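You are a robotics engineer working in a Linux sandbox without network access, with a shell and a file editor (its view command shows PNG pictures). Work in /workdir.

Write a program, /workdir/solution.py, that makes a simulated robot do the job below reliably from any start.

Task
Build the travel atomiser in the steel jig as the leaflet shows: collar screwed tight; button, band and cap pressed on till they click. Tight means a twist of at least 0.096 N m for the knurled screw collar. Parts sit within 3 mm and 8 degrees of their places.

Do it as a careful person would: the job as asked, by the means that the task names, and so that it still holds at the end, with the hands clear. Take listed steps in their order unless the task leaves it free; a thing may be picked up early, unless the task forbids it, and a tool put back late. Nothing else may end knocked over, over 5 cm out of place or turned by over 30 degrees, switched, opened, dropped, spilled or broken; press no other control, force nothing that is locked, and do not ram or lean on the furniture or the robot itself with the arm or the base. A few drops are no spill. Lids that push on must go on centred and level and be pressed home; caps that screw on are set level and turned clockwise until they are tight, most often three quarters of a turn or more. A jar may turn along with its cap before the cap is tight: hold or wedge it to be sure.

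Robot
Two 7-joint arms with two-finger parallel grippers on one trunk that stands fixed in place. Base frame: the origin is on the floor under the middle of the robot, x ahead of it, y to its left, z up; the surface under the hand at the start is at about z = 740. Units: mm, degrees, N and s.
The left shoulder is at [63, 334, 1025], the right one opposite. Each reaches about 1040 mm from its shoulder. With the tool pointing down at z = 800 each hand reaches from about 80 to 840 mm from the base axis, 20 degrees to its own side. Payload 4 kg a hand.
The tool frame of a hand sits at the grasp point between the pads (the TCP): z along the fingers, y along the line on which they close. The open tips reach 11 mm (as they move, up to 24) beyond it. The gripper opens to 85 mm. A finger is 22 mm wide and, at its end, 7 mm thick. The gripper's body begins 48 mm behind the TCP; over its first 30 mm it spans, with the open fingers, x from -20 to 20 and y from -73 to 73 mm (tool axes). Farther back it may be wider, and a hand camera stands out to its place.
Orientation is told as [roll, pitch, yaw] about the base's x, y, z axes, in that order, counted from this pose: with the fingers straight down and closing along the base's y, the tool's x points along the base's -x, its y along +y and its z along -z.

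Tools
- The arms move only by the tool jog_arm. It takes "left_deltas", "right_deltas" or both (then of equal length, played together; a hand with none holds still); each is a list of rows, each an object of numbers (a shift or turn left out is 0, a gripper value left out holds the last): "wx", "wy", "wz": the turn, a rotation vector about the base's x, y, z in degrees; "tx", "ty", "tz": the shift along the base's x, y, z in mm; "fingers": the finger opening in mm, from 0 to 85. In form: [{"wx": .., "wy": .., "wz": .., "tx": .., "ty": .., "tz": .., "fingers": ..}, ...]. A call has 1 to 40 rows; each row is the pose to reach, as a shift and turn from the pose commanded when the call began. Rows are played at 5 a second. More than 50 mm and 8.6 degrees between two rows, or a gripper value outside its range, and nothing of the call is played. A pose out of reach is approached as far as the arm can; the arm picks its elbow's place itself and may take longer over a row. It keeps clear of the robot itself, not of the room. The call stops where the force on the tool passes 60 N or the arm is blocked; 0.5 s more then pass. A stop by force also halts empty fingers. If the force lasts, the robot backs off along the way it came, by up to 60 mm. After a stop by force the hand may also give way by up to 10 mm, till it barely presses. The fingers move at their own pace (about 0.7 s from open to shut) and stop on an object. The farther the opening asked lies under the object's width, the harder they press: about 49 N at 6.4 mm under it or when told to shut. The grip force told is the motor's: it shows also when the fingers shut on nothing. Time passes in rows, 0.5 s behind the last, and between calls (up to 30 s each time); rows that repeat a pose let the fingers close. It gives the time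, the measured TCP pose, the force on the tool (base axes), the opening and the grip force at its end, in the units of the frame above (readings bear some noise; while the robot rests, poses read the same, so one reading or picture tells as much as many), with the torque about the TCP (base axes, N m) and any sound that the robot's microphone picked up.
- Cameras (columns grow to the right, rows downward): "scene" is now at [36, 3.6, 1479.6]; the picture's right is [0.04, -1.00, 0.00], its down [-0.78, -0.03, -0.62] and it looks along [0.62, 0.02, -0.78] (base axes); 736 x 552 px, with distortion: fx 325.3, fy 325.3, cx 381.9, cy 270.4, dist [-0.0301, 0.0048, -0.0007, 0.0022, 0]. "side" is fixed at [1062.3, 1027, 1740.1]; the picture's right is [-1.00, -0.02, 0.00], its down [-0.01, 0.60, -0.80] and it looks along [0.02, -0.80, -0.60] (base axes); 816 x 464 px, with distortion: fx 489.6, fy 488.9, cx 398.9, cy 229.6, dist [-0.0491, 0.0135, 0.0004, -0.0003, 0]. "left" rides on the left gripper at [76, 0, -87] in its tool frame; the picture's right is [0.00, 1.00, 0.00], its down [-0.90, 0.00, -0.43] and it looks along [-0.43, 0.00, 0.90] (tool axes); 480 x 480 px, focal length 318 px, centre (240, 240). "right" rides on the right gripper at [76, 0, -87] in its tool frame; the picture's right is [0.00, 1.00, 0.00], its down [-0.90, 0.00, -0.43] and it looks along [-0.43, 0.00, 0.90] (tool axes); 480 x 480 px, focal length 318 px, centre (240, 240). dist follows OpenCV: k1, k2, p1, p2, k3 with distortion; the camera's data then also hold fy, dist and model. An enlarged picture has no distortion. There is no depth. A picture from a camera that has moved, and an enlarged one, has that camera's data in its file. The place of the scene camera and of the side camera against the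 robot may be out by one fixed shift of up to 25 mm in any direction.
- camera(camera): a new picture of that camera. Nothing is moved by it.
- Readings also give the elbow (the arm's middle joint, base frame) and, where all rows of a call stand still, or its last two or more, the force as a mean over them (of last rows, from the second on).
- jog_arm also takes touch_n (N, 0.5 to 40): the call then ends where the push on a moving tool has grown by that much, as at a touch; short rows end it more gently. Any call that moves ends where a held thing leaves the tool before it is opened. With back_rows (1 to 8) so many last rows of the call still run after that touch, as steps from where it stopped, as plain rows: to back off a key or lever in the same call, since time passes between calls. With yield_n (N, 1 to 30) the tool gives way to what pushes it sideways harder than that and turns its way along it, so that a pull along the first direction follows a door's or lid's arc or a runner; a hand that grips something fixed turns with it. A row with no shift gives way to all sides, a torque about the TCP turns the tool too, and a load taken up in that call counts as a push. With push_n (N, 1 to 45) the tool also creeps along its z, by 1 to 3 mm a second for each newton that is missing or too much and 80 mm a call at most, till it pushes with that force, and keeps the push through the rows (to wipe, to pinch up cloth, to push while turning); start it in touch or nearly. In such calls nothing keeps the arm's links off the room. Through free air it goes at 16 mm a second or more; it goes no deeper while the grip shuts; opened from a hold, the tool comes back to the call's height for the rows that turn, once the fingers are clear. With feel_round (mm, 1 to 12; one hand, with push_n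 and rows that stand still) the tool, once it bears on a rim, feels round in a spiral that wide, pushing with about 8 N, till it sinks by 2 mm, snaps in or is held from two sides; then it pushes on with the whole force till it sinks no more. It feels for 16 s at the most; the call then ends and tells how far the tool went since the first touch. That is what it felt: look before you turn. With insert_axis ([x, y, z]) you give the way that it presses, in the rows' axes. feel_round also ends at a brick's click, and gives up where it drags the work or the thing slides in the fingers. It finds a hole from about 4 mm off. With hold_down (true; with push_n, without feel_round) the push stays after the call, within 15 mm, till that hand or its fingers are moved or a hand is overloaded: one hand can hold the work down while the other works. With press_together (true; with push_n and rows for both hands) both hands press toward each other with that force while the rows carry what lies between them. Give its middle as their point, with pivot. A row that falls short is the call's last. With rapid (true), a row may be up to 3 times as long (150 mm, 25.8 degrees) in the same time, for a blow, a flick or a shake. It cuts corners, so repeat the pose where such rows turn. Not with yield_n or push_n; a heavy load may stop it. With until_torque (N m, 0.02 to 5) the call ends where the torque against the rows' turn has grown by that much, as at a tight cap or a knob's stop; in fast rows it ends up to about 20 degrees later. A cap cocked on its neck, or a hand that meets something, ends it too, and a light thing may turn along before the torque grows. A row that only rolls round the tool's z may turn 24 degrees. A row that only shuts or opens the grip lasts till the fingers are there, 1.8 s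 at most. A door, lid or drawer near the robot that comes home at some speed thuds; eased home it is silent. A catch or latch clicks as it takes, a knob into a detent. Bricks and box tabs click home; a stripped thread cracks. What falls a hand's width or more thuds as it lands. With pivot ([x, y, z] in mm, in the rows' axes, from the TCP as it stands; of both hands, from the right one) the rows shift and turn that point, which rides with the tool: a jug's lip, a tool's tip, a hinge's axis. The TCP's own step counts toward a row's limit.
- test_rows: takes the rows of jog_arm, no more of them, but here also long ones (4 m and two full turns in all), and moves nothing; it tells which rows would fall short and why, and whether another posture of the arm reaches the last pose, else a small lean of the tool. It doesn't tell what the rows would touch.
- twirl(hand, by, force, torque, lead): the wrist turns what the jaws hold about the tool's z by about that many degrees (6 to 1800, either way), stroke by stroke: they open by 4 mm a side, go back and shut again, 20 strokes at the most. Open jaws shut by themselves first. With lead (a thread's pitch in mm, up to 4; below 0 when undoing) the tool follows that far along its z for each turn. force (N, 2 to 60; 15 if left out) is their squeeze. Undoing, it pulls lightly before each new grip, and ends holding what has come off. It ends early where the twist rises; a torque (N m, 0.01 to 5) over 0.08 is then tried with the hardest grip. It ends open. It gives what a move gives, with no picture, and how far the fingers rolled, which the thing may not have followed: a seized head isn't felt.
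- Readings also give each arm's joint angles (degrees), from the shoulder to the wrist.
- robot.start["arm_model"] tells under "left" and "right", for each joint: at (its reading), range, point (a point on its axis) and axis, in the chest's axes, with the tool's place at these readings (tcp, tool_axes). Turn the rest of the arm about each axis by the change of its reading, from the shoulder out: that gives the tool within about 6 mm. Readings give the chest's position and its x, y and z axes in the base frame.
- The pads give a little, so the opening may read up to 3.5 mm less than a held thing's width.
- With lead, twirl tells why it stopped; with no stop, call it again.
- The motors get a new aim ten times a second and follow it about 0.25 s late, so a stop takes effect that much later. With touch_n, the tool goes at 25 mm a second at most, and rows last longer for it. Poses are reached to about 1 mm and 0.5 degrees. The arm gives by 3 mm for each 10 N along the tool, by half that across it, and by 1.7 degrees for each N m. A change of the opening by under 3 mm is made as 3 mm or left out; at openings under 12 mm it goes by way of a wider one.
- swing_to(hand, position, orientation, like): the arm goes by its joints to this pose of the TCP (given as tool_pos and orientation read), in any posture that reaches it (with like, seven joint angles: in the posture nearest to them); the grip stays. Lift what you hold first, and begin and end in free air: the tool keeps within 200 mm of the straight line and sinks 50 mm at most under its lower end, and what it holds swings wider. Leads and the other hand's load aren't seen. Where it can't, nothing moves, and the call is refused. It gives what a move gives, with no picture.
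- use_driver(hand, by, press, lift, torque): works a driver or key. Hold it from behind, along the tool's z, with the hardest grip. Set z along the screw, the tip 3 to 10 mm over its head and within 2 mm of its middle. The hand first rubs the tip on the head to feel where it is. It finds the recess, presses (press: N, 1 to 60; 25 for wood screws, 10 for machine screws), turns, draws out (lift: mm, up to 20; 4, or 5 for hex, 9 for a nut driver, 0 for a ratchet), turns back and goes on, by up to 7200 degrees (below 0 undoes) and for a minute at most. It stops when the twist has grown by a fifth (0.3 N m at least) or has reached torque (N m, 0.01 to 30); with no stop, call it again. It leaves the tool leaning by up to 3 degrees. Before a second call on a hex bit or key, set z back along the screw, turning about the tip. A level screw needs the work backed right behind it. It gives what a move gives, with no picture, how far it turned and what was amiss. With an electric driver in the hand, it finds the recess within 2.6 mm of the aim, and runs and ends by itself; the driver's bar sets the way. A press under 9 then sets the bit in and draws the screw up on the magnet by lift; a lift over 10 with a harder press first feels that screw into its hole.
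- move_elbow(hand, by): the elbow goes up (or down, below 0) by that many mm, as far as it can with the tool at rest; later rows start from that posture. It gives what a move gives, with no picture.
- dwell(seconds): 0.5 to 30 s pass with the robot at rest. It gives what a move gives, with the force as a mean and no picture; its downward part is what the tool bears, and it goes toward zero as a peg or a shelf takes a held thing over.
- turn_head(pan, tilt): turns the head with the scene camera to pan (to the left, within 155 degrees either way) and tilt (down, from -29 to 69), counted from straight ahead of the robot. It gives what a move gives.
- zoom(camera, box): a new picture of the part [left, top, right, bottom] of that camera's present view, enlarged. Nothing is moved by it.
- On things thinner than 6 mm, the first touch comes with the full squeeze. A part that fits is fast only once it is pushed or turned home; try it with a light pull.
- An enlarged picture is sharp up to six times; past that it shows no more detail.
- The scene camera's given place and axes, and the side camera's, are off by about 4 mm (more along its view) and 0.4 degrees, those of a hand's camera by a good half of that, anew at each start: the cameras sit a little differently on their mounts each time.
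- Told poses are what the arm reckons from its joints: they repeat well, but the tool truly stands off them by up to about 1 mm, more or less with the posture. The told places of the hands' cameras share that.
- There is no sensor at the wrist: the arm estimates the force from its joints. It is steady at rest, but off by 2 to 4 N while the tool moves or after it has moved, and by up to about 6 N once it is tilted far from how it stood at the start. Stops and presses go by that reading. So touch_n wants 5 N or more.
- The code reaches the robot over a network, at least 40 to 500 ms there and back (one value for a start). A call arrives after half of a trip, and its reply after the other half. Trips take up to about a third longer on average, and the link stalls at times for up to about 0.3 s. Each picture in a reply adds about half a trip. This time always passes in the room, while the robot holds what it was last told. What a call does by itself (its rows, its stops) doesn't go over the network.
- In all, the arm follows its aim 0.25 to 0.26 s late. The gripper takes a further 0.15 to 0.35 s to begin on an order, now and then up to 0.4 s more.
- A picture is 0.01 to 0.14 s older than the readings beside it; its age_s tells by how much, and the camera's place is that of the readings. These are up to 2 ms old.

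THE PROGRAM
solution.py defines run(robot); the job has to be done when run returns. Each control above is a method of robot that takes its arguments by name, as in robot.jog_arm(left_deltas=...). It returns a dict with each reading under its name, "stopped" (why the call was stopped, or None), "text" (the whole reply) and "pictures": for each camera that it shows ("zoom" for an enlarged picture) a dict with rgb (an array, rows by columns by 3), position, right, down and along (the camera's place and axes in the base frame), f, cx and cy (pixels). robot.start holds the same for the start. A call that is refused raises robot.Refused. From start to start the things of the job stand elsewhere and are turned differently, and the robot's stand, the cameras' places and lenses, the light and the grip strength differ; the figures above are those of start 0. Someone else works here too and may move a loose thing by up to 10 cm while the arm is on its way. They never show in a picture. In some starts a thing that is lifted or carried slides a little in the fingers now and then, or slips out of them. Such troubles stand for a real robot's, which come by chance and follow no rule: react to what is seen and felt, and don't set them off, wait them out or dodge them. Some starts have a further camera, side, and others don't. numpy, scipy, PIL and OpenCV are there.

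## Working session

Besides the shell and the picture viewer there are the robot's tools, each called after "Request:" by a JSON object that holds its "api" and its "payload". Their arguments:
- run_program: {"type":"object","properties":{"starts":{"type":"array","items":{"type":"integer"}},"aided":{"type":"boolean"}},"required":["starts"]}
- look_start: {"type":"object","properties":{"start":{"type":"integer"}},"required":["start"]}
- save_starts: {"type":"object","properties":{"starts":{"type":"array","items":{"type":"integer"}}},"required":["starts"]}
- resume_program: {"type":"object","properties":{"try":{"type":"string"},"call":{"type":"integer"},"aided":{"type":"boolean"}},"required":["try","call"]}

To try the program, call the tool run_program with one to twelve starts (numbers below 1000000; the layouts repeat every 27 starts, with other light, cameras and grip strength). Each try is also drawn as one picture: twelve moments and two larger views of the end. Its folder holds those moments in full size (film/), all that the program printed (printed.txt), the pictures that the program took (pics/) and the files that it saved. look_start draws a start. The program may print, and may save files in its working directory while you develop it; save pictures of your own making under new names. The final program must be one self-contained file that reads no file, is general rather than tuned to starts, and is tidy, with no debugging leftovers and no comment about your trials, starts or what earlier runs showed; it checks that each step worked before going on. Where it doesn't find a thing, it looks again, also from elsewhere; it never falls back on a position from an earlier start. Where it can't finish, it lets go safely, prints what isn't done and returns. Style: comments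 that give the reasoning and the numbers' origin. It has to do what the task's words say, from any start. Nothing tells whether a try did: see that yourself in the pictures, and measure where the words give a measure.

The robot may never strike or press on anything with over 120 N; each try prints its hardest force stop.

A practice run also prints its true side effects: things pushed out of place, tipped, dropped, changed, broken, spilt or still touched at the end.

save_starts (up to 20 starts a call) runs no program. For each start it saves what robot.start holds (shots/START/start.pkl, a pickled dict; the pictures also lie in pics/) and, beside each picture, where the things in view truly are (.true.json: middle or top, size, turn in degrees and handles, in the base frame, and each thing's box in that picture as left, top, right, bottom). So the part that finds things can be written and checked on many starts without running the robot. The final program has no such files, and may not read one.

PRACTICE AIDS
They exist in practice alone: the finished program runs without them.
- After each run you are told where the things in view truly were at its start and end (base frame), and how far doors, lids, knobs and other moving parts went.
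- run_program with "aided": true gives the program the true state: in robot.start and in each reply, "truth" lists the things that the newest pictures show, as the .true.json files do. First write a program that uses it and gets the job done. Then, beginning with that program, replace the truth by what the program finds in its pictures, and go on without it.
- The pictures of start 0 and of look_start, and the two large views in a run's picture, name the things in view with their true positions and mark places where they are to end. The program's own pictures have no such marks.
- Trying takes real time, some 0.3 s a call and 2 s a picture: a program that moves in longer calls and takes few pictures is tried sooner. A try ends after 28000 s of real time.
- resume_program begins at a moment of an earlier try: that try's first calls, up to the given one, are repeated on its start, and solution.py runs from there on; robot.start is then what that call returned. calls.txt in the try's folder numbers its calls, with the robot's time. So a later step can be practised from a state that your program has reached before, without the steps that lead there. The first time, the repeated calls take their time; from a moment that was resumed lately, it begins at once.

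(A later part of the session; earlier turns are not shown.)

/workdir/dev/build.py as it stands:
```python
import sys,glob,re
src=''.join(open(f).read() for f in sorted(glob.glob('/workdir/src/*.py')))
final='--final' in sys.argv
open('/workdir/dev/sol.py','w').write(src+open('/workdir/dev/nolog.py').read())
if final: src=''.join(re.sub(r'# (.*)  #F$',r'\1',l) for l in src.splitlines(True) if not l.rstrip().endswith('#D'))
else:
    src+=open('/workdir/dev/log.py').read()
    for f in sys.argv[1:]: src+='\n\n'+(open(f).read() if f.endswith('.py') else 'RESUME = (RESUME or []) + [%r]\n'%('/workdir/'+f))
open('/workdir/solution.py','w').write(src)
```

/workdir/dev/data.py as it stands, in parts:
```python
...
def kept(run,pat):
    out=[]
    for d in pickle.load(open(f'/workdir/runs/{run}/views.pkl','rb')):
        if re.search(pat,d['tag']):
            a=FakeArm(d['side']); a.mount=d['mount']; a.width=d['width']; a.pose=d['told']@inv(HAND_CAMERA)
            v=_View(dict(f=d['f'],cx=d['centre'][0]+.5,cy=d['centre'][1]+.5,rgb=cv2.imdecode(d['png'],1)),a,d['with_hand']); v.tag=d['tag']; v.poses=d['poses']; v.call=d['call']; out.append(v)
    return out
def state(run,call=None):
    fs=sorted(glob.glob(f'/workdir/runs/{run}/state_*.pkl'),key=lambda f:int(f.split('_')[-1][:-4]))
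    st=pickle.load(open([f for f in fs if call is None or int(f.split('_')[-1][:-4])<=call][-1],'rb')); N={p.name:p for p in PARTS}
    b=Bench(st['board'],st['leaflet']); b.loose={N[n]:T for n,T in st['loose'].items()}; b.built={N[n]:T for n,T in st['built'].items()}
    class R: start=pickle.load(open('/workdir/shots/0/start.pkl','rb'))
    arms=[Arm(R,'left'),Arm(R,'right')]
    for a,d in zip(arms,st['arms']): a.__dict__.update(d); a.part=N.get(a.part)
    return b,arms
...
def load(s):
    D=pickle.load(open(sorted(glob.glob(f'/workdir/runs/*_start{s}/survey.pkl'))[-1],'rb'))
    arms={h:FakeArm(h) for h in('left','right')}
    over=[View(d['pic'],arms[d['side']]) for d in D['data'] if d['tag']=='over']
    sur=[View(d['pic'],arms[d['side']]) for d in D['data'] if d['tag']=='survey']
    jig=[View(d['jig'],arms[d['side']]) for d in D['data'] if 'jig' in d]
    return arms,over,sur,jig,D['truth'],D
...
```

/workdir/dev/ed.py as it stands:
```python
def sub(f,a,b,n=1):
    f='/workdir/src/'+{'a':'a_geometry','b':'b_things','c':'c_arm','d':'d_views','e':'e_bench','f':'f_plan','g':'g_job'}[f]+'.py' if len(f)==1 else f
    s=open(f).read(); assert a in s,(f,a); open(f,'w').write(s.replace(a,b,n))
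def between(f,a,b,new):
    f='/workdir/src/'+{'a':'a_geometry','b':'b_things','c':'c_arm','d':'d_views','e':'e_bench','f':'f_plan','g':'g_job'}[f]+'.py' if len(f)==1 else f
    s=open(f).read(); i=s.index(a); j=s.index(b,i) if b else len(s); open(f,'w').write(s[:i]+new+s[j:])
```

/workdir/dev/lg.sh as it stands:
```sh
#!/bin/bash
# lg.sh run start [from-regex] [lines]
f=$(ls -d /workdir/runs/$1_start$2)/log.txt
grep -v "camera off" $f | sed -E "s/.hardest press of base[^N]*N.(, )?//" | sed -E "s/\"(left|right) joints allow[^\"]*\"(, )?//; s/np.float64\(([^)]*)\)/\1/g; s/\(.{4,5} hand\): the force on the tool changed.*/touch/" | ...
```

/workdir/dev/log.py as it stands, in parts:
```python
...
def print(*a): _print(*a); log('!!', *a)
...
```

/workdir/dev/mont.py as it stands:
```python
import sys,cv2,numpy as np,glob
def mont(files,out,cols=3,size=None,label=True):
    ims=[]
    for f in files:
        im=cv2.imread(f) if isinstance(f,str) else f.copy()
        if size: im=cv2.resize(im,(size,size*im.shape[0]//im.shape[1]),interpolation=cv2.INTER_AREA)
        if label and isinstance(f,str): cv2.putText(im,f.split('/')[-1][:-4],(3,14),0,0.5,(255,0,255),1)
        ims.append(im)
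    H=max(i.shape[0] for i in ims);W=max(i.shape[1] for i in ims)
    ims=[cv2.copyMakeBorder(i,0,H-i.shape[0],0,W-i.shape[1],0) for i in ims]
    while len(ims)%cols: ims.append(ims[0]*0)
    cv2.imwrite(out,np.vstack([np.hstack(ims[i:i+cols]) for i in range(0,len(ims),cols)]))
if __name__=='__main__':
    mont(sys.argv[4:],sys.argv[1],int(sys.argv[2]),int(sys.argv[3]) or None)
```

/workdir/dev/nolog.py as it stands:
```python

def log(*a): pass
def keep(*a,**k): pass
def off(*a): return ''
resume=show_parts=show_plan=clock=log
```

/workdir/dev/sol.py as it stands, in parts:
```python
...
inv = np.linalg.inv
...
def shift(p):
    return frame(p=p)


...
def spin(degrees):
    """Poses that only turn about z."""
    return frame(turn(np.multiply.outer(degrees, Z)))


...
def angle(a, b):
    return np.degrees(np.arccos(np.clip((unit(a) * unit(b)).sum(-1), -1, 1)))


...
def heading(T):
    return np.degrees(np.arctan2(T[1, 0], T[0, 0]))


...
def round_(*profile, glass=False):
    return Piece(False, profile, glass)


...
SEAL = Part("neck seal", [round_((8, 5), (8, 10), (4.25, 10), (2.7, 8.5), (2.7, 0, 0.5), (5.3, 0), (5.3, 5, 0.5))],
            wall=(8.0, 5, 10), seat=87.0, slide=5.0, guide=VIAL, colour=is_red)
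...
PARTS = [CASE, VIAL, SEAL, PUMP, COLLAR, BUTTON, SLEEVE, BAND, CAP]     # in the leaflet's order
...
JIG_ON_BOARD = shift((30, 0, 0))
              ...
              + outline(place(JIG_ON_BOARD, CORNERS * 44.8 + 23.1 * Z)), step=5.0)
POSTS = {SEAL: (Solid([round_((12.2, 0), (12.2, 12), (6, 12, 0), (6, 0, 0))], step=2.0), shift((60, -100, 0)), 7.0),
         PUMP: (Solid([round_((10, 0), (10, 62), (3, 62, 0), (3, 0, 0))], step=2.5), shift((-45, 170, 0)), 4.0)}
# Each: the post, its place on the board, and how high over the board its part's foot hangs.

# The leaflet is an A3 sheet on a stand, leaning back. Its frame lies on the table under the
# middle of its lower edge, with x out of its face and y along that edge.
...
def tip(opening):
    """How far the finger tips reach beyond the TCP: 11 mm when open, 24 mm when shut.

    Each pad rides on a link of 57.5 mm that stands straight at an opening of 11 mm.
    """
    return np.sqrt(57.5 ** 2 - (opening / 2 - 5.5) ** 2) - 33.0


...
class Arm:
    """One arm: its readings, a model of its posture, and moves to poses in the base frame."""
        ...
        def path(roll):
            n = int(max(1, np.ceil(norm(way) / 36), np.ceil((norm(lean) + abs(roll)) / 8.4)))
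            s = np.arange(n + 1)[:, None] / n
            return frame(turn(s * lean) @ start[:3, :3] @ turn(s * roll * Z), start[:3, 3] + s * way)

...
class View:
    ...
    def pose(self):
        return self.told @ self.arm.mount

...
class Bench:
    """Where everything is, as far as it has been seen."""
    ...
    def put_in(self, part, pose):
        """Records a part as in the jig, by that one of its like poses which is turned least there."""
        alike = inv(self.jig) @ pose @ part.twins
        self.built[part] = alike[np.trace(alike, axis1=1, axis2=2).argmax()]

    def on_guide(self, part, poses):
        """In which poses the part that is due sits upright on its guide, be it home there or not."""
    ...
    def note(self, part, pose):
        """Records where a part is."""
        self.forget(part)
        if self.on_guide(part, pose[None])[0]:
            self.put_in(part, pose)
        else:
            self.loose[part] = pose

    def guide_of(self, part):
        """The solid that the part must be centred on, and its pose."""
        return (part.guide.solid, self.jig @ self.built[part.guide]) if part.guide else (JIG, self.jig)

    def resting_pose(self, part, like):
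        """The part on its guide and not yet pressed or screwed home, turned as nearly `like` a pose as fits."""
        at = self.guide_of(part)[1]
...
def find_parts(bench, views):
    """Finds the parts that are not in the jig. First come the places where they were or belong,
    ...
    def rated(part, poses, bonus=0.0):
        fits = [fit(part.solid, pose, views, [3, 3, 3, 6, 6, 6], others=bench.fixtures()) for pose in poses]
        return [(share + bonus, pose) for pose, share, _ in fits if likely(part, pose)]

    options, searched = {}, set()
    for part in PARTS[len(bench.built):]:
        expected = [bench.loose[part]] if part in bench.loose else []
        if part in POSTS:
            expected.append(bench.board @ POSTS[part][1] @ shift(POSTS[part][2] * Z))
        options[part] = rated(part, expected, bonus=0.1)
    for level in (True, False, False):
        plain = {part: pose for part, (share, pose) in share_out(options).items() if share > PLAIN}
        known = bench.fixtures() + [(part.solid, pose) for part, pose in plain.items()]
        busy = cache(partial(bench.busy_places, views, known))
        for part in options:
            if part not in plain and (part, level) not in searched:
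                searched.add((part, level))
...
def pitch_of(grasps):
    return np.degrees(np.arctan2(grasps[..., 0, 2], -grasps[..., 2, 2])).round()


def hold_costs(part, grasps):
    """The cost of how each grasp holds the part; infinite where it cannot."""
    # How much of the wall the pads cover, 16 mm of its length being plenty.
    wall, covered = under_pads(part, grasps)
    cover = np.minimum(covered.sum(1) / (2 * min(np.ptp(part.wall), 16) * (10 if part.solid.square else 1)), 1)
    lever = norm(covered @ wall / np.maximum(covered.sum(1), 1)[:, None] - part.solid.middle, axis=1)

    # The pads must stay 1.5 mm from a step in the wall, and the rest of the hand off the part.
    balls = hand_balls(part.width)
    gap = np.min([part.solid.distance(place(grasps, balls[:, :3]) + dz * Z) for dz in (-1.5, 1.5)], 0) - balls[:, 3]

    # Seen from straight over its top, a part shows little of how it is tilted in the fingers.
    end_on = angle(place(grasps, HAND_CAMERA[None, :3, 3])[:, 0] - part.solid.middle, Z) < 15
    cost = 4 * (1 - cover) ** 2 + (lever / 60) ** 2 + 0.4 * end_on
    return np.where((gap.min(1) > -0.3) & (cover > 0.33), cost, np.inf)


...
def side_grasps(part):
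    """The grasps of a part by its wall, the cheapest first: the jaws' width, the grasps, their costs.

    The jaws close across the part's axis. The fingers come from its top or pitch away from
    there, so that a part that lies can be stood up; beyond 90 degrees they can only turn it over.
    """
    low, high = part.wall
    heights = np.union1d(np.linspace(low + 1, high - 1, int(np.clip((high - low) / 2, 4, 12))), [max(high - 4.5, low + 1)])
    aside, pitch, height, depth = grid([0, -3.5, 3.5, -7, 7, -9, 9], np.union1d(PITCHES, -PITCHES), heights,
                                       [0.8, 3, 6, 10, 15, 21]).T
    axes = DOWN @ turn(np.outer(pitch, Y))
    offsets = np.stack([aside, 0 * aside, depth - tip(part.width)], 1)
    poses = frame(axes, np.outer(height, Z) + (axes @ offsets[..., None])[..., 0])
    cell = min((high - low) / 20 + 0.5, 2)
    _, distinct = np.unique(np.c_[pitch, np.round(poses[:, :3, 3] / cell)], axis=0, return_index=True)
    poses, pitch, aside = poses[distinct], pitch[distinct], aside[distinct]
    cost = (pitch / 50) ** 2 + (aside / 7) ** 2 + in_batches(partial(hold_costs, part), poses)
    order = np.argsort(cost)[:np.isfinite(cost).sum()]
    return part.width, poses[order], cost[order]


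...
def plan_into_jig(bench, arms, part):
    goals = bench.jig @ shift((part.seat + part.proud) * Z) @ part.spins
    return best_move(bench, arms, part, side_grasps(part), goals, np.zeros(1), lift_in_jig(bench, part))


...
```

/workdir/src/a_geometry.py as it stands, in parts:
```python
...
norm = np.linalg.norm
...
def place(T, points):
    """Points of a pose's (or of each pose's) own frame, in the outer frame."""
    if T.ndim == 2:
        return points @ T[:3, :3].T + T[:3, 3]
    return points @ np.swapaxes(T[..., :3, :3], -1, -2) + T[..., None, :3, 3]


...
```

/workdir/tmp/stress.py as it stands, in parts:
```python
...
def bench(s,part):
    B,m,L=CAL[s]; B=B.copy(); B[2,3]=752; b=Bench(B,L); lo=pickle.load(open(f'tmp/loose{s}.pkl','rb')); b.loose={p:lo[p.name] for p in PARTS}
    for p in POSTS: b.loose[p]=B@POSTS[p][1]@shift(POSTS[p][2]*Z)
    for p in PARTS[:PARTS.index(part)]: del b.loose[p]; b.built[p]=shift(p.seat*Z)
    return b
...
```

```bash
cd /workdir; export OMP_NUM_THREADS=1 OPENBLAS_NUM_THREADS=1; cat > tmp/fp.py <<'E'
import sys,time; sys.path.insert(0,'/workdir/dev')
from data import *
run=sys.argv[1]
V=kept(run,'survey'); c0=V[0].call
V=[v for v in V if v.call<70]
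print([(v.tag,v.call) for v in V])
b,arms=state(run,80)
old=b.loose; b.loose={}
t=time.process_time(); o=find_parts(b,V); print(time.process_time()-t)
for p in PARTS: print(p.name, norm(place(old[p],p.solid.middle)-place(b.loose[p],p.solid.middle)).round(2) if p in b.loose else None,[(round(s,2),place(T,p.solid.middle).round()) for s,T in sorted(o[p],key=lambda x:-x[0])[:3]])
E
python tmp/fp.py 040_start7; ls runs/040_start7/ | grep state | sort -t_ -k2 -n | head -3; head -12 runs/040_start7/log.txt | cut -c1-200
```

```text
[('k001_survey', 4), ('k002_survey', 9), ('k003_survey', 17), ('k004_survey', 21), ('k005_survey', 26), ('k006_survey', 32), ('k007_survey', 37), ('k008_survey', 42)]
51.261236806
case 1.23 [(np.float64(0.87), array([512.,  57., 768.])), (np.float64(0.66), array([516.,  58., 769.])), (np.float64(0.59), array([656., -56., 768.]))]
vial 252.23 [(np.float64(0.78), array([499.,  99., 774.])), (np.float64(0.52), array([535.,  80., 763.])), (np.float64(0.51), array([535.,  80., 763.]))]
neck seal 0.01 [(np.float64(0.93), array([714., -60., 763.]))]
pump 0.0 [(np.float64(0.85), array([609., 211., 796.]))]
collar 0.0 [(np.float64(0.9), array([603., 280., 750.])), (np.float64(0.89), array([603., 280., 750.])), (np.float64(0.68), array([714., -60., 758.]))]
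button 0.0 [(np.float64(0.81), array([679., 110., 758.])), (np.float64(0.81), array([679., 110., 758.])), (np.float64(0.49), array([539., -26., 761.]))]
sleeve 0.0 [(np.float64(0.87), array([518., -28., 757.])), (np.float64(0.87), array([518., -28., 757.])), (np.float64(0.6), array([643., -58., 767.]))]
band 0.01 [(np.float64(0.75), array([ 570., -229.,  744.])), (np.float64(0.75), array([ 570., -229.,  744.])), (np.float64(0.69), array([635.,  39., 769.]))]
cap 0.01 [(np.float64(0.92), array([656., -56., 768.])), (np.float64(0.92), array([656., -56., 768.])), (np.float64(0.56), array([520., -41., 757.]))]
state_42.pkl
state_78.pkl
state_109.pkl
bearings 1646.0230470794681 592.9333742413129 2 [655.8  41.1 752.6] 0.1193126352044072
board [654.3  40.2 751.6] -0.06509011320891249 [array([-0.6, -1. ,  0.8]), array([ 0.9, -0. , -1.2])]
parts neck seal [714. -60. 763.] t5 ERR [-1.1  0.2 -0.9] tilt 0 | cap [656. -56. 768.] t90 ERR [-1.2  0.1 -0.9] tilt 90 | collar [603. 280. 750.] t0 ERR [-0.4  0.5  0.9] tilt 0 | case [512.  57. 768.]
== case 0 call 42 t 139 real 721 cpu 119
      elbow sunk 48
   examine 0.93 of [93. 52.] moved [ 1.  -0.6  0.2] tilt 62.8 ERR [-0.7 -0.6 -0.7] tilt 63
   plan jig case inf
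   examine 0.80 of [80. 71.] moved [ 0.3 -0.5  0.8] tilt 47.6 ERR [-1.  -0.5 -0.5] tilt 48
   plan aside vial 4.9 left w 23 pitch 50 [-17.9   0.   71.3]
   hover 0.81 495 [-0.2 -0.1  0. ]
   grip short -0.1 w 22.6 [ 2. -1.  0.]
   held 0.80 446 [-0.   0.1  0.3] [-0.  -1.9  0.4] w 22.6 ERR [-0.2 -0.8 -0.1] tilt 90
```

```bash
cd /workdir; for d in runs/040_start{7,10,17,18} runs/035_start* runs/03[67]_start11; do echo "-- $d"; sed -n '/== neck seal/,/== pump/p' $d/log.txt | grep -E "plan|grip|held|in short|!!" | cut -c1-150 | tr -s ' '; done
```

```text
-- runs/040_start7
 plan jig neck seal 1.9 right w 16 pitch 8 [ 3.3 0. 31.4]
 grip short -0.3 w 9.8 [-1.6 0.8 2.8]
!! At the neck seal: the fingers closed to 10 mm, which is not the neck seal's width.
 plan jig neck seal 1.9 right w 16 pitch 8 [ 3.3 0. 31.4]
 grip short 0.6 w 10.1 [-0.3 -0.5 5.2]
!! At the neck seal: the fingers closed to 10 mm, which is not the neck seal's width.
 plan jig neck seal 1.4 right w 16 pitch 8 [ 3.3 0. 30.4]
 grip short 0.3 w 12.1 [0. 1.1 1. ]
 held 0.00 92 [0. 0. 0.] [ 0. -0. -0.] w 12.1 ERR [ 14.2 -36.8 85.5] tilt 0
 > 282 jog_arm ['stopped in row 1 (right hand): the held thing left the tool; the commanded pose is now the measured one']
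!! At the neck seal: the neck seal slipped out of the fingers.
 plan jig neck seal 0.5 left w 16 pitch 4 [ 1.6 0. 29.6]
 grip short -0.3 w 11.7 [-0.2 -1.2 1.3]
 held 0.97 95 [0.1 0. 0.5] [0. 1.2 0. ] w 11.7 ERR [ 0.1 -1.1 0.3] tilt 3
 in short 0.8 (0, 0, 0) [-0.6 -0.5 3.9] w 11.7 TRUE [685.0, 40.0] [839.0, 849.0] tilt 1 yaw 150.0
-- runs/040_start10
 plan jig neck seal 1.2 right w 16 pitch 4 [ 1.6 0. 30.6]
 grip short -0.2 w 11.6 [-1.2 0.9 3.8]
 held 0.98 94 [ 0. -0.2 0.8] [ 0.6 1.3 -0.3] w 11.6 ERR [ 0.2 0.1 -0.3] tilt 1
 in short 0.3 (0, 0, 0) [-1.7 -1.9 4.9] w 11.6 TRUE [686.0, -10.0] [839.0, 849.0] tilt 0 yaw 152.0
-- runs/040_start17
 plan jig neck seal 1.1 right w 16 pitch 8 [ 3.3 0. 30.4]
 grip short -1.1 w 11.6 [ 0. -1.4 3.8]
 held 0.96 93 [0. 0. 0.2] [0.1 3.6 0.7] w 11.6 ERR [-0.9 0.2 0.1] tilt 3
 in short 1.2 (0, 0, 0) [-1.7 -0.7 5.6] w 11.6 TRUE [735.0, -110.0] [839.0, 849.0] tilt 1 yaw 59.0
-- runs/040_start18
 plan jig neck seal 1.0 left w 16 pitch 0 [ 0. 0. 30.6]
 grip short -0.9 w 12.0 [-0.1 -0.2 1.5]
 held 0.90 92 [-0.1 -0. 0.6] [-0. -0.2 0. ] w 12.0 ERR [-0.4 -0.4 -0.4] tilt 1
 in short -0.4 (0, 0, 0) [1.8 0.6 2. ] w 12.0 TRUE [615.0, 10.0] [839.0, 849.0] tilt 0 yaw -67.0
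-- runs/035_start0
 plan jig neck seal 1.7 left w 16 pitch 12 [ 4.9 0. 31.1]
 grip short -0.1 w 4.8 [1. 3.1 4.5]
!! At the neck seal: the fingers closed to 5 mm, which is not the neck seal's width.
 plan jig neck seal 2.0 left w 16 pitch 8 [ 3.3 0. 31.4]
 grip short -0.6 w 4.8 [0.8 0.9 7. ]
!! At the neck seal: the fingers closed to 5 mm, which is not the neck seal's width.
 plan jig neck seal 1.8 left w 16 pitch 12 [ 4.9 0. 31.1]
 grip short 0.0 w 8.9 [0.2 0.9 2.6]
 held 0.83 83 [-2.1 0.1 0. ] [ 1.1 -26.3 0.2] w 8.9 ERR [-1.1 1.5 -1.7] tilt 29
 in short 0.9 (0, 0, 0) [1.1 1.6 3.5] w 8.9 TRUE [687.0, 89.0] [839.0, 854.0] tilt 18 yaw 80.0
 plan jig neck seal 0.7 left w 16 pitch 12 [-4.5 0. 30. ]
 grip short -0.1 w 9.1 [0.2 0.4 1.7]
 held 0.89 88 [-2.2 -0.2 3.1] [ 0.3 -1.4 -0.4] w 9.1 ERR [ 2.5 1. -2.1] tilt 1
 in short 1.9 (0, 0, 0) [0.8 0. 4.9] w 8.9 TRUE [684.0, 89.0] [842.0, 853.0] tilt 2 yaw -56.0
 plan jig neck seal 0.6 left w 16 pitch 12 [ 4.5 0. 30. ]
 grip short 0.0 w 8.4 [ 0. -0.5 0.9]
 held 0.89 76 [ 0.3 -0.1 1.5] [-0. -0.9 -0. ] w 8.4 ERR [ 0.3 0.2 -1.4] tilt 0
 in short -0.3 (0, 0, 0) [ 0.3 -0.2 2.6] w 8.4 TRUE [685.0, 90.0] [839.0, 849.0] tilt 1 yaw 165.0
-- runs/035_start1
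 plan jig neck seal 1.5 right w 16 pitch 4 [ 5.1 0. 30.3]
 grip short 0.4 w 9.2 [ 2.6 -0.1 1.3]
 held 0.94 83 [ 0. -0.1 0.5] [0.4 1.5 0.7] w 9.2 ERR [-0.1 -0.1 -0.4] tilt 2
 in short 0.8 (0, 0, 0) [1.7 1.1 2.1] w 9.2 TRUE [685.0, -11.0] [839.0, 849.0] tilt 1 yaw 165.0
-- runs/035_start11
 plan jig neck seal 3.1 left w 16 pitch 16 [-0.2 0. 32.7]
 grip short -0.1 w 3.2 [0.7 2.3 3.9]
!! At the neck seal: the fingers closed to 3 mm, which is not the neck seal's width.
 plan jig neck seal 3.0 left w 16 pitch 16 [-0.2 0. 32.7]
 grip short -0.1 w 8.4 [-0.7 0.1 0.4]
 held 0.81 78 [0.2 0. 1.2] [ 0.1 -1.8 -0. ] w 8.4 ERR [ 0.6 0.9 -1.4] tilt 2
 in short -0.8 (0, 0, 0) [-0.2 -0.4 3.5] w 8.4 TRUE [735.0, 90.0] [839.0, 849.0] tilt 0 yaw 31.0
-- runs/035_start2
 plan jig neck seal 1.3 right w 16 pitch 4 [ 1.6 0. 30.6]
 grip short -0.5 w 8.4 [0.1 0.9 1.9]
 held 0.96 80 [ 0.3 -0. 1.2] [-0. 0.3 0. ] w 8.4 ERR [-0.6 0.2 -0.3] tilt 2
 in short 0.2 (0, 0, 0) [-1.1 0.8 2.8] w 8.4 TRUE [685.0, -10.0] [839.0, 849.0] tilt 2 yaw 121.0
-- runs/035_start3
 plan jig neck seal 1.0 right w 16 pitch 0 [ 0. 0. 30.6]
 grip short -0.3 w 9.2 [ 2.3 -0.1 0.4]
 held 0.81 82 [-2.4 0.2 3.5] [ 0.2 -1.3 -1.2] w 9.2 ERR [-0.3 3.1 -3.6] tilt 0
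 in short 0.4 (0, 0, 0) [ 0.7 -2.1 4.1] w 9.2 TRUE [685.0, -110.0] [839.0, 849.0] tilt 0 yaw -79.0
-- runs/035_start8
 plan jig neck seal 0.9 left w 16 pitch 0 [ 0. 0. 30.6]
 grip short -0.1 w 9.2 [-0.3 6. 2. ]
 held 0.87 84 [ 0.2 -0.1 1.4] [-0.1 0.4 0. ] w 9.2 ERR [-1.1 1.1 -1.5] tilt 2
 in short -0.4 (0, 0, 0) [-0.4 1.5 3.2] w 9.2 TRUE [615.0, 10.0] [839.0, 849.0] tilt 1 yaw -136.0
-- runs/036_start11
-- runs/037_start11
```

```bash
cd /workdir; export OMP_NUM_THREADS=1 OPENBLAS_NUM_THREADS=1; head -30 truth.txt | cut -c1-260; cat tmp/t3.py | head -40
```

```text
--- 0 [509.0, 346.8, 1028.0] [448.8, -100.2, 1092.8] [0.0, 0.0, 0.0] [0.0, 0.0, 0.0] ['scene', 'right', 'left', 'side']
   atomiser leaflet             [387.0, 105.0, 873.0] [420.0, 193.0, 265.0] 92.0 0 [740.0, 1005.0] 
   atomiser parts board         [655.0, 90.0, 777.0] [440.0, 220.0, 74.0] 90.0 0 [740.0, 814.0] 
   atomiser pump                [610.0, 260.0, 795.0] [16.0, 16.0, 79.0] 90.0 0 [756.0, 835.0] 
   copper trim band             [604.0, -226.0, 744.0] [37.0, 37.0, 9.0] -87.0 0 [740.0, 749.0] 
   knurled screw collar         [683.0, 331.0, 749.0] [22.0, 23.0, 18.0] -153.0 0 [740.0, 758.0] 
   leather case sleeve          [522.0, 126.0, 763.0] [36.0, 36.0, 33.0] -138.0 28 [740.0, 786.0] 
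   neck seal                    [715.0, -10.0, 764.0] [15.0, 15.0, 10.0] 90.0 0 [759.0, 769.0] 
   spray button                 [627.0, 326.0, 747.0] [14.0, 14.0, 14.0] 152.0 0 [740.0, 754.0] 
   square atomiser case         [573.0, -62.0, 783.0] [34.0, 34.0, 62.0] 63.0 0 [752.0, 814.0] 
   square refill vial           [569.0, 190.0, 792.0] [23.0, 23.0, 80.0] -162.0 0 [752.0, 832.0] 
   steel atomiser jig           [685.0, 90.0, 764.0] [90.0, 90.0, 24.0] 90.0 0 [752.0, 776.0] 
   tall atomiser cap            [569.0, 269.0, 769.0] [34.0, 34.0, 63.0] 53.0 90 [752.0, 786.0] 
--- 1 [506.5, 195.6, 1027.3] [501.2, -210.0, 1013.7] [0.0, 0.0, 0.0] [0.0, 0.0, 0.0] ['scene', 'right', 'left', 'side']
   atomiser leaflet             [382.0, 32.0, 873.0] [420.0, 193.0, 265.0] 89.0 0 [740.0, 1005.0] 
   atomiser parts board         [655.0, -10.0, 777.0] [440.0, 220.0, 74.0] 90.0 0 [740.0, 814.0] 
   atomiser pump                [610.0, 160.0, 795.0] [16.0, 16.0, 79.0] 90.0 0 [756.0, 835.0] 
   copper trim band             [715.0, -180.0, 756.0] [37.0, 37.0, 9.0] 90.0 0 [752.0, 761.0] 
   knurled screw collar         [677.0, 246.0, 749.0] [22.0, 23.0, 18.0] 5.0 0 [740.0, 758.0] 
   leather case sleeve          [522.0, -146.0, 763.0] [36.0, 36.0, 33.0] 141.0 16 [740.0, 785.0] 
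   neck seal                    [715.0, -110.0, 764.0] [15.0, 15.0, 10.0] 90.0 0 [759.0, 769.0] 
   spray button                 [689.0, 197.0, 759.0] [14.0, 14.0, 14.0] 108.0 0 [752.0, 766.0] 
   square atomiser case         [663.0, -111.0, 783.0] [34.0, 34.0, 62.0] 1.0 0 [752.0, 814.0] 
   square refill vial           [564.0, -46.0, 792.0] [23.0, 23.0, 80.0] -71.0 0 [752.0, 832.0] 
   steel atomiser jig           [685.0, -10.0, 764.0] [90.0, 90.0, 24.0] 90.0 0 [752.0, 776.0] 
   tall atomiser cap            [663.0, 75.0, 769.0] [34.0, 34.0, 63.0] -1.0 90 [752.0, 786.0] 
--- 2 [497.2, 219.8, 1041.1] [400.9, -225.0, 1103.9] [0.0, -0.1, 0.1] [0.1, -0.1, 0.0] ['scene', 'right', 'left', 'side']
   atomiser leaflet             [390.0, -10.0, 873.0] [420.0, 193.0, 265.0] 90.0 0 [740.0, 1005.0] 
   atomiser parts board         [655.0, -10.0, 777.0] [440.0, 220.0, 74.0] 90.0 0 [740.0, 814.0] 
   atomiser pump                [610.0, 160.0, 795.0] [16.0, 16.0, 79.0] 90.0 0 [756.0, 835.0] 
import sys; sys.path.insert(0,"/workdir/dev")
from data import *
def up(b): b.board[2,3]+=0.8; return b
for run in sys.argv[1:]:
    vs=kept(run,'survey')[:8]; b,arms=state(run,0+int(sorted(int(f.split('_')[-1][:-4]) for f in glob.glob(f'/workdir/runs/{run}/state_*'))[0])); up(b); old=dict(b.loose); b.loose={}; b.built={}; t=time.time(); o=find_parts(b,vs)
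    print(run,{p.name:round(float(norm(place(T,p.solid.middle)-place(old[p],p.solid.middle))),1) for p,T in b.loose.items() if p in old},len(b.loose),'%.0fs'%(time.time()-t),flush=True)
```

```bash
cd /workdir; export OMP_NUM_THREADS=1 OPENBLAS_NUM_THREADS=1; awk '/^---/{s=$2} /steel atomiser jig/{print s,$4,$5,$10}' truth.txt | tr -d '[],' | awk '{k=$2" "$3" "$4; a[k]=a[k]" "$1} END{for(k in a) print k": "a[k]}' | sort; cat > tmp/t7.py <<'E'
import pickle,sys,time,glob; sys.path.insert(0,'/workdir/dev')
from sol import *
np.set_printoptions(precision=1,suppress=True,linewidth=200)
s=pickle.load(open('/workdir/shots/0/start.pkl','rb'))
class R: start=s
arms=[Arm(R,k) for k in('left','right')]
for x,y,h in [(615,10,180),(685,-110,0),(685,-60,0),(685,-10,0),(685,40,0),(685,90,0),(735,-110,0),(735,-60,0),(735,90,0)]:
    board=shift((x,y,752))@spin(h)@inv(JIG_ON_BOARD); b=Bench(board,board@shift((-230,0,-12)))
    for p in PARTS[:2]: b.built[p]=shift(p.seat*Z)
    out=[]
    for dz in (-1,0,1):
        b.loose[SEAL]=board@POSTS[SEAL][1]@shift((7+dz)*Z)
        pl=plan_into_jig(b,arms,SEAL)
        if pl.arm is None: out.append('none'); continue
        g=inv(pl.grasp); c=place(g,10*Z)
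        out.append('%.1f %s p%.0f aside %.1f deep %.1f'%(pl.cost,pl.arm.side[0],pitch_of(pl.grasp),c[0],tip(16)-c[2]))
    print(x,y,' | '.join(out))
E
python tmp/t7.py
```

```text
615.0 10.0 -90.0:  8 18 24
685.0 -10.0 90.0:  1 2 5 10 13 22 25 28 29
685.0 -110.0 90.0:  3 23
685.0 -60.0 90.0:  20 26
685.0 40.0 90.0:  4 7 16 21
685.0 90.0 90.0:  0 27
735.0 -60.0 90.0:  12
735.0 90.0 90.0:  11
615 10 1.5 l p0 aside 0.0 deep 2.8 | 1.0 l p0 aside 0.0 deep 3.8 | 0.8 l p0 aside 0.0 deep 4.8
685 -110 1.5 r p0 aside 0.0 deep 2.8 | 1.0 r p0 aside 0.0 deep 3.8 | 0.8 r p0 aside 0.0 deep 4.8
685 -60 1.6 r p-4 aside 0.1 deep 2.8 | 1.1 r p-4 aside 0.2 deep 3.8 | 0.9 r p-4 aside 0.3 deep 4.8
685 -10 1.8 r p-4 aside 0.1 deep 2.8 | 1.3 r p-4 aside 0.2 deep 3.8 | 1.1 r p-4 aside 0.3 deep 4.8
685 40 3.1 r p-4 aside 3.6 deep 2.8 | 1.9 r p-8 aside 0.3 deep 2.8 | 1.3 r p-8 aside 0.4 deep 3.8
685 90 2.8 l p-4 aside 3.6 deep 2.8 | 1.7 l p-8 aside 0.3 deep 2.8 | 1.2 l p-8 aside 0.4 deep 3.8
735 -110 2.2 r p-4 aside 3.6 deep 2.8 | 1.6 r p-8 aside 0.3 deep 2.8 | 1.1 r p-8 aside 0.4 deep 3.8
735 -60 3.4 r p-12 aside -8.6 deep 2.8 | 1.9 r p-8 aside 0.3 deep 2.8 | 1.3 r p-8 aside 0.4 deep 3.8
735 90 4.7 l p50 aside 8.2 deep 1.4 | 2.7 l p-12 aside 3.9 deep 2.8 | 2.0 l p-16 aside 4.1 deep 2.7
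```

```bash
cd /workdir; export OMP_NUM_THREADS=1 OPENBLAS_NUM_THREADS=1; python - <<'E'
import sys; sys.path.insert(0,'dev')
from ed import *
sub('b',"round_((12.2, 0), (12.2, 12), (6, 12, 0), (6, 0, 0))","round_((12.2, 0), (12.2, 11), (6, 11, 0), (6, 0, 0))")
sub('b',"# Each: the post, its place on the board, and how high over the board its part's foot hangs.\n",
"# Each: the post, its place on the board, and how high over the board its part's foot hangs.\n# The seal's post is taken 1 mm lower than it is, as the pads may rest on it to get all of the rim.\n")
sub('e','''        if self.on_guide(part, pose[None])[0]:
            self.put_in(part, pose)
        else:
            self.loose[part] = pose
''','''        if self.on_guide(part, pose[None])[0]:
            self.put_in(part, pose)
        elif part in POSTS and norm((pose - self.in_post(part))[:3, 3]) < 4 and angle(pose[:3, 2], Z) < 10:
            self.loose[part] = shift((*pose[:2, 3], self.in_post(part)[2, 3])) @ spin(heading(pose))
        else:
            self.loose[part] = pose

    def in_post(self, part):
        _, at, height = POSTS[part]
        return self.board @ at @ shift(height * Z)
''')
sub('e',"expected.append(bench.board @ POSTS[part][1] @ shift(POSTS[part][2] * Z))","expected.append(bench.in_post(part))")
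sub('f',"int(np.clip((high - low) / 2, 4, 12))","int(np.clip((high - low) / 2, 7, 12))")
sub('f',"cell = min((high - low) / 20 + 0.5, 2)","cell = min((high - low) / 14 + 0.15, 2)")
sub('f','''    cost = 4 * (1 - cover) ** 2 + (lever / 60) ** 2 + 0.4 * end_on
''','''    cost = 4 * (1 - cover) ** 2 + (lever / 60) ** 2 + 0.4 * end_on
    cost += 3 * np.maximum(3.5 - covered.sum(1) / 2, 0)     # soft rubber pops out of a grip under 3.5 mm deep
''')
E
python dev/build.py; sed -i 's/for dz in (-1,0,1)/for dz in (-.3,0,.3)/' tmp/t7.py; python tmp/t7.py; python - <<'E'
import sys,time; sys.path.insert(0,'/workdir/dev')
import sol, sol_old
for m in (sol_old,sol):
    t=time.time(); print([len(m.side_grasps(p)[1]) for p in m.PARTS], time.time()-t)
E
```

```text
615 10 0.8 l p0 aside 0.0 deep 4.3 | 0.8 l p0 aside 0.0 deep 4.3 | 0.7 l p0 aside 0.0 deep 4.3
685 -110 0.8 r p0 aside 0.0 deep 4.3 | 0.8 r p0 aside 0.0 deep 4.3 | 0.7 r p0 aside 0.0 deep 4.3
685 -60 0.9 r p-4 aside 0.2 deep 4.3 | 0.9 r p-4 aside 0.2 deep 4.3 | 0.9 r p-4 aside 0.2 deep 4.3
685 -10 1.1 r p-4 aside 0.2 deep 4.3 | 1.1 r p-4 aside 0.2 deep 4.3 | 1.0 r p-4 aside 0.2 deep 4.3
685 40 1.3 r p-8 aside 4.0 deep 4.3 | 1.3 r p-8 aside 4.0 deep 4.3 | 1.3 r p-8 aside 4.0 deep 4.3
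685 90 1.3 l p-8 aside 4.0 deep 4.3 | 1.2 l p-8 aside 0.4 deep 3.8 | 1.1 l p-8 aside 0.4 deep 3.8
735 -110 1.2 r p-8 aside 4.0 deep 4.3 | 1.1 r p-8 aside 0.4 deep 3.8 | 1.1 r p-8 aside 0.4 deep 3.8
735 -60 1.4 r p-8 aside 4.0 deep 4.3 | 1.3 r p-8 aside 4.0 deep 4.3 | 1.3 r p-8 aside 4.0 deep 4.3
735 90 2.2 l p-12 aside 4.1 deep 3.7 | 2.2 l p-12 aside 4.1 deep 3.7 | 2.1 l p-12 aside 4.2 deep 4.2
[4321, 8680, 4573, 1274, 6592, 6049, 6806, 5165, 8444] 1.9510478973388672
[4325, 8680, 8083, 1514, 6501, 6371, 6806, 7320, 8452] 1.1732821464538574
```

```bash
cd /workdir; dev/lg.sh 040 18 '== band' 120 170 | grep -v "press \["
```

```text
== band 0 call 407 t 907 real 1604 cpu 140
 elbow sunk 20
 examine 0.93 of [93.] moved [-0.4 -2. 1.5] tilt 0.3 ERR [ 0.3 -0.1 -0.3] tilt 0
 plan jig band 1.0 left w 37 pitch 0 [ 0. 0. 24.7]
 hover 0.99 414 [-0.1 0. -0.2]
 grip short -0.3 w 36.9 [-0.7 -0.8 -1.5]
 jig 0.64 420 [ 0.9 0.4 -0.2] 0.2
 case 0.73 195 [ 0.7 -0.1 -0. ] -1.6
 held 1.00 393 [ 0.1 -0. 0.8] [0.2 1. 0. ] w 36.9 ERR [-0.8 -0.4 -1.2] tilt 0
 > 435 jog_arm ["stopped in row 16 touch
 in short 6.1 (0, 0, 0) [-0.1 -0.2 -2.3] w 36.9 TRUE [618.0, 10.0] [821.0, 831.0] tilt 2 yaw -92.0
 held 0.99 312 [-0.1 -0. 0.2] [-0.2 -2.6 -0. ] w 36.9 ERR [-1.1 -0.2 -1.5] tilt 2
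 > 439 jog_arm ["stopped in row 3 touch
 in short 5.1 (1.2, 0, 0) [-0.5 -0.4 -2.6] w 36.9 TRUE [617.0, 11.0] [821.0, 830.0] tilt 0 yaw -92.0
 held 0.98 302 [ 0. -0. -0.1] [0.6 1.6 0.2] w 36.9 ERR [-0.8 -0.5 -2.3] tilt 0
 > 442 jog_arm ["stopped in row 3 touch
 in short 5.3 (-1.2, 0, 0) [-1.2 -0.2 -2. ] w 36.9 TRUE [620.0, 10.0] [820.0, 831.0] tilt 3 yaw -92.0
 held 0.99 313 [-0. 0. -0.2] [ 0. -3.4 -0.2] w 36.9 ERR [-0.7 -0.5 -2. ] tilt 3
 > 445 jog_arm ["stopped in row 4 touch
 in short 6.4 (0, 1.2, 2.5) [-0.9 -0.4 -1.6] w 36.9 TRUE [619.0, 9.0] [822.0, 831.0] tilt 0 yaw -89.0
 held 0.99 310 [-0.1 -0.1 0.2] [0.2 2.3 0.2] w 36.9 ERR [-0.9 -0.3 -2.3] tilt 0
 > 449 jog_arm ["stopped in row 3 touch
 in short 5.7 (0, -1.2, -2.5) [-1.6 0.3 -1.8] w 36.9 TRUE [619.0, 11.0] [821.0, 831.0] tilt 2 yaw -94.0
 held 0.99 315 [ 0.1 0. -0.4] [ 0.1 -0.7 -0.1] w 36.9 ERR [ 0. -0.4 -1.5] tilt 2
 > 453 jog_arm ["stopped in row 4 touch
 in short 5.5 (1.6, 1.6, 0) [-0.6 -0.4 -0.5] w 36.9 TRUE [617.0, 9.0] [820.0, 830.0] tilt 1 yaw -91.0
 held 0.98 289 [-0. 0. 0.1] [-0.8 -0.1 -0.2] w 36.9 ERR [-0.4 -0.3 -1.1] tilt 1
 > 456 jog_arm ["stopped in row 3 touch
 in short 5.7 (-1.6, -1.6, 0) [-1. -0.7 -0.5] w 36.9 TRUE [620.0, 11.0] [821.0, 831.0] tilt 2 yaw -92.0
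 held 0.99 314 [ 0.1 -0. -0.3] [0.3 0.1 0. ] w 36.9 ERR [-0.5 0. -1.6] tilt 2
 > 459 jog_arm ["stopped in row 4 touch
 in short 6.2 (-1.6, 1.6, -2.5) [-0.9 0. -0.7] w 36.9 TRUE [620.0, 9.0] [821.0, 831.0] tilt 2 yaw -94.0
 held 0.98 312 [-0.1 0. 0.1] [-0.5 -0.4 -0.1] w 36.9 ERR [-0.9 -0. -1.5] tilt 2
 > 463 jog_arm ["stopped in row 4 touch
 in short 6.5 (1.6, -1.6, 2.5) [-0.3 -1.2 -1.7] w 36.9 TRUE [617.0, 11.0] [822.0, 832.0] tilt 1 yaw -90.0
 held 0.98 307 [-0.1 -0.1 0.1] [1. 0.6 0.5] w 36.9 ERR [-0.4 0.3 -2.1] tilt 1
!! At the band: the band does not go in; it stops 6 mm short.
== band 1 call 465 t 1002 real 1739 cpu 146
 held 0.98 409 [ 0. 0. -0.3] [-0.4 -0.9 -0.1] w 36.9 ERR [-0. -0.3 -1.1] tilt 2
 set down short 1.6 [-2.1 -0.5 2.3]
 elbow sunk 21
survey: board 0.8580934560849081 [-3.5 -0.4 0. ]
parts band [629. 105. 755.] t2 ERR [ 0.2 0. -0.6] tilt 0 | cap [ 770. -178. 766.] t98 ERR [ 0.5 -0.7 0.8] tilt 98 MISSING []
 examine 0.93 of [93.] moved [0.3 0. 0.7] tilt 0.4 ERR [0.5 0. 0.1] tilt 0
 plan jig band 0.9 left w 37 pitch 0 [ 0. 0. 24.7]
 hover 0.99 397 [-0.3 0.1 -0.3]
 grip short 0.1 w 36.9 [-0.5 -0.3 -1.6]
 jig 0.86 417 [ 0.3 0.8 -0.2] -0.4
 case 0.65 197 [ 0.1 -0.1 -0. ] -0.1
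 held 0.99 376 [-0.7 -0. 5. ] [ 0. -0.5 0. ] w 36.9 ERR [-0.9 -0.3 -1.6] tilt 0
 in short -0.8 (0, 0, 0) [-0.3 -1.8 -1.4] w 36.9 TRUE [616.0, 10.0] [814.0, 824.0] tilt 0 yaw -91.0
== band 1 call 536 t 1121 real 1862 cpu 156
 examine 0.90 of [90.] moved [ 0.9 -0.9 0.8] tilt 2.6 ERR [ 0.2 -0.7 0.1] tilt 0 IN [-0.9 1.1 2.6] -0.4
 plan press band 0.2 left w 32 pitch 0 [ 0. 0. 32.8]
 jig 0.94 414 [ 0.4 0.3 -0.1] 0.1
 case 0.86 179 [-0.1 -0. -0. ] 0.6
 vial 0.63 98 [-0.2 0.2 -0. ] 0.1
 neck seal 0.00 0 [-0. -0.1 -0. ] 0.0
 pump 0.35 12 [ 0. -0.4 -0. ] 0.0
 collar 0.95 126 [-0.7 0.9 -0. ] -0.0
 button 0.88 93 [-0.4 0.6 -0. ] -0.0
 sleeve 0.84 119 [0.4 0.2 0. ] -0.4
 band 0.93 301 [-0.4 1.1 2.6] -0.2
 > 559 jog_arm ['heard: snap']
 pressed short 0.2 [-4.2 -0.3 18.4] 2 TRUE [617.0, 9.0] [813.0, 822.0] tilt 0 yaw -91.0
== band 1 call 562 t 1161 real 1907 cpu 158
 examine 0.90 of [90.] moved [ 0.4 -0.3 -1.6] tilt 1.1 ERR [ 0.6 0.4 -0.5] tilt 0 IN [-0.9 1.2 1.1] -0.4
== cap 0 call 572 t 1179 real 1923 cpu 159
 elbow sunk 18
 examine 0.96 of [96. 79.] moved [0.6 0.2 0.3] tilt 97.5 ERR [ 1.1 -0.5 1.1] tilt 98
 plan jig cap inf
 plan aside cap 7.7 right w 63 pitch 90 [-3.2 5.6 31.3]
 hover 1.00 214 [-0.3 0.1 -0.2]
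 grip short -0.0 w 62.8 [ 1.8 -0.2 3.8]
 > 594 jog_arm ['heard: thud', 'stopped in row 7 (right hand): the held thing left the tool; the commanded pose is now the measured one']
!! At the cap: the cap slipped out of the fingers.
== cap 1 call 594 t 1234 real 1981 cpu 168
 elbow sunk 21
survey: board 0.8752619182602025 [-0.5 -0.9 0. ]
parts cap [ 798. -126. 771.] t180 ERR [-13.6 0.7 -5.4] tilt 156 MISSING []
 examine 0.96 of [96. 84.] moved [0.1 0. 1.2] tilt 179.8 ERR [-13.4 0.7 -4.2] tilt 156
 plan jig cap inf
 plan aside cap 9.1 left w 34 pitch 120 [-15. 0. -2.1]
 elbow sunk 69
 hover 0.99 390 [-0.7 0.2 -0.3]
 grip short 0.5 w 34.0 [ 1. -1.3 -0.1]
 held 0.93 383 [-1.1 0. 1.4] [-0.2 -0.5 0.1] w 34.0 ERR [ 0.7 0.4 -0. ] tilt 90
 set down short 1.8 [-0.3 -2.4 2.8]
== cap 1 call 656 t 1367 real 2118 cpu 189
 examine 0.95 of [95. 73.] moved [ 0. -0.7 0.3] tilt 90.5 ERR [-0.1 0.1 -0.6] tilt 90
 plan jig cap 0.7 left w 34 pitch 30 [-11.3 0. 53.6]
 elbow sunk 111
 hover 0.99 256 [-0.1 -0.2 0.2]
 grip short -0.6 w 34.0 [-1.4 0.6 -0.2]
 jig 0.97 271 [ 0.6 -0.4 -0. ] -0.2
 case 0.87 196 [-0.4 0. -0. ] -0.1
 vial 0.72 122 [-0.6 0.2 -0. ] -0.4
 held 0.94 253 [0.1 0.1 0.3] [-0.1 0.6 0.2] w 34.0 ERR [ 0.1 -0.4 -0.2] tilt 1
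 in short 1.1 (0, 0, 0) [ 0. -0.9 0.9] w 34.0 TRUE [616.0, 10.0] [824.0, 887.0] tilt 1 yaw -90.0
== cap 1 call 686 t 1429 real 2186 cpu 192
 examine 0.97 of [97.] moved [ 0.6 -0.4 0.9] tilt 0.3 ERR [ 0.5 -0.2 0.3] tilt 0 IN [-0.6 0.2 2.6] 0.3
 plan press cap 0.0 left w 0 pitch 0 [ 0. 0. 86.8]
 jig 0.99 385 [-0.8 1. -0. ] 0.1
 case 0.07 4 [-0.2 0. -0. ] -0.1
 vial 0.00 0 [-0.4 0.1 -0. ] -0.4
 neck seal 0.00 0 [-0.2 -0. -0. ] 0.0
 pump 0.00 0 [-0.1 -0.2 -0. ] 0.0
 collar 0.00 0 [-0.4 0.4 -0. ] -0.0
 button 0.00 0 [-0.3 0.2 -0. ] -0.0
 sleeve 0.96 90 [-0.9 0.4 0. ] -0.4
 band 0.80 148 [-0.5 0.8 -0. ] -0.1
 cap 0.85 230 [-0.5 0.9 2.6] -0.5
```

```bash
cd /workdir; grep -E "^board|^==|   jig |survey:" runs/040_start18/log.txt | cut -c1-90 | tr -s ' ' | paste -sd' ' | fold -w 220; ls runs/040_start18 | grep stack | paste -sd' '; grep -h "   jig " runs/040_start*/log.txt runs/035_*/log.txt | awk '{print $2}' | sort -n | paste -sd' '
```

```text
board [645. 9.5 752. ] 179.98467520791465 [array([ 1. , -0. , -2.2]), array([-0.4, 0.6 == case 0 call 40 t 129 real 692 cpu 87  jig 0.87 423 [ 0.1 -0.5 -0.2] 0.0 == case 0 call 68 t 218 real 771 cpu 90 == vial 0 call 77 
t 232 real 784 cpu 90  jig 0.90 475 [ 0.4 0.7 -0.1] 0.1 == vial 0 call 108 t 304 real 870 cpu 103 == neck seal 0 call 116 t 315 real 881 cpu 103  jig 0.92 536 [-0.5 -0. -0.3] -0.1 == neck seal 0 call 144 t 366 real 939 c
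pu 110 == pump 0 call 154 t 380 real 953 cpu 111  jig 1.00 508 [ 0. -0.2 0.2] 0.1 == pump 0 call 190 t 441 real 1031 cpu 113 == collar 0 call 199 t 456 real 1044 cpu 114  jig 0.95 493 [0.1 0.2 0.1] 0.1 == collar 0 call 2
27 t 509 real 1103 cpu 121  jig 1.00 497 [-0.4 -0.3 -0.3] -0.2 == collar 0 call 293 t 687 real 1350 cpu 124 == button 0 call 301 t 700 real 1363 cpu 125  jig 0.81 436 [ 1.5 -0.1 0.2] 0.1 == button 0 call 331 t 753 real 1
423 cpu 131  jig 0.98 477 [-1.2 0.7 -0.2] -0.2 == button 0 call 361 t 804 real 1490 cpu 132 == sleeve 0 call 370 t 817 real 1502 cpu 133  jig 0.95 327 [ 2.6 -0.5 0.3] -0.1 == sleeve 0 call 399 t 891 real 1589 cpu 139 == 
band 0 call 407 t 907 real 1604 cpu 140  jig 0.64 420 [ 0.9 0.4 -0.2] 0.2 == band 1 call 465 t 1002 real 1739 cpu 146 survey: board 0.8580934560849081 [-3.5 -0.4 0. ]  jig 0.86 417 [ 0.3 0.8 -0.2] -0.4 == band 1 call 536
 t 1121 real 1862 cpu 156  jig 0.94 414 [ 0.4 0.3 -0.1] 0.1 == band 1 call 562 t 1161 real 1907 cpu 158 == cap 0 call 572 t 1179 real 1923 cpu 159 == cap 1 call 594 t 1234 real 1981 cpu 168 survey: board 0.87526191826020
25 [-0.5 -0.9 0. ] == cap 1 call 656 t 1367 real 2118 cpu 189  jig 0.97 271 [ 0.6 -0.4 -0. ] -0.2 == cap 1 call 686 t 1429 real 2186 cpu 192  jig 0.99 385 [-0.8 1. -0. ] 0.1 == cap 1 call 712 t 1468 real 2239 cpu 193
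k012_stack.jpg k019_stack.jpg k026_stack.jpg k033_stack.jpg k040_stack.jpg k044_stack.jpg k050_stack.jpg k054_stack.jpg k060_stack.jpg k067_stack.jpg k088_stack.jpg k092_stack.jpg k111_stack.jpg k115_stack.jpg
0.00 0.64 0.72 0.77 0.79 0.81 0.83 0.84 0.85 0.86 0.86 0.86 0.87 0.87 0.88 0.90 0.90 0.90 0.90 0.90 0.91 0.91 0.92 0.92 0.92 0.92 0.92 0.92 0.92 0.93 0.93 0.93 0.93 0.93 0.93 0.93 0.94 0.94 0.94 0.94 0.94 0.94 0.94 0.94 0.94 0.94 0.94 0.94 0.95 0.95 0.95 0.95 0.95 0.95 0.95 0.95 0.95 0.95 0.95 0.95 0.95 0.95 0.95 0.95 0.96 0.96 0.96 0.96 0.96 0.96 0.96 0.97 0.97 0.97 0.97 0.97 0.97 0.97 0.98 0.98 0.98 0.98 0.98 0.98 0.98 0.98 0.98 0.98 0.98 0.98 0.99 0.99 0.99 0.99 0.99 0.99 0.99 0.99 0.99 0.99 0.99 0.99 0.99 0.99 0.99 0.99 0.99 0.99 0.99 0.99 0.99 0.99 0.99 0.99 0.99 0.99 0.99 1.00 1.00 1.00 1.00 1.00 1.00 1.00 1.00 1.00 1.00 1.00 1.00 1.00 1.00 1.00 1.00 1.00 1.00 1.00 1.00 1.00 1.00 1.00 1.00 1.00 1.00 1.00 1.00 1.00 1.00
```

```bash
cd /workdir; cat dev/mont.py; python dev/mont.py tmp/m.png 2 480 runs/040_start18/k060_stack.jpg runs/040_start18/k067_stack.jpg; grep -B3 -A6 "jig 0.95 327" runs/040_start18/log.txt | cut -c1-160
```

```text
import sys,cv2,numpy as np,glob
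def mont(files,out,cols=3,size=None,label=True):
    ims=[]
    for f in files:
        im=cv2.imread(f) if isinstance(f,str) else f.copy()
        if size: im=cv2.resize(im,(size,size*im.shape[0]//im.shape[1]),interpolation=cv2.INTER_AREA)
        if label and isinstance(f,str): cv2.putText(im,f.split('/')[-1][:-4],(3,14),0,0.5,(255,0,255),1)
        ims.append(im)
    H=max(i.shape[0] for i in ims);W=max(i.shape[1] for i in ims)
    ims=[cv2.copyMakeBorder(i,0,H-i.shape[0],0,W-i.shape[1],0) for i in ims]
    while len(ims)%cols: ims.append(ims[0]*0)
    cv2.imwrite(out,np.vstack([np.hstack(ims[i:i+cols]) for i in range(0,len(ims),cols)]))
if __name__=='__main__':
    mont(sys.argv[4:],sys.argv[1],int(sys.argv[2]),int(sys.argv[3]) or None)
   plan jig sleeve 0.9 right w 36 pitch 30 [-11.1   0.   39.7]
   hover 0.95 326 [ 0.   0.4 -0.2]
   grip short -0.0 w 36.0 [0.5 0.5 1.7]
   jig 0.95 327 [ 2.6 -0.5  0.3] -0.1
      case 0.94 284 [ 0.3 -0.  -0. ] -1.2
   held 0.97 276 [-0.6 -0.1  0. ] [ 0.1 -1.3 -0.1] w 36.0 ERR [ 1.5 -1.  -0.4] tilt 1
   in short 0.8 (0, 0, 0) [ 1.6 -0.1  7.1] w 36.0 TRUE [617.0, 10.0] [780.0, 813.0] tilt 0 yaw -92.0
== sleeve 0 call 399 t 891 real 1589 cpu 139
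   examine 0.92 of [92.] moved [-0.6  0.1  0.8] tilt 0.8 ERR [ 1.  -0.3  0.7] tilt 0 IN [0.6 0.1 0.8] -0.8
== band 0 call 407 t 907 real 1604 cpu 140
```

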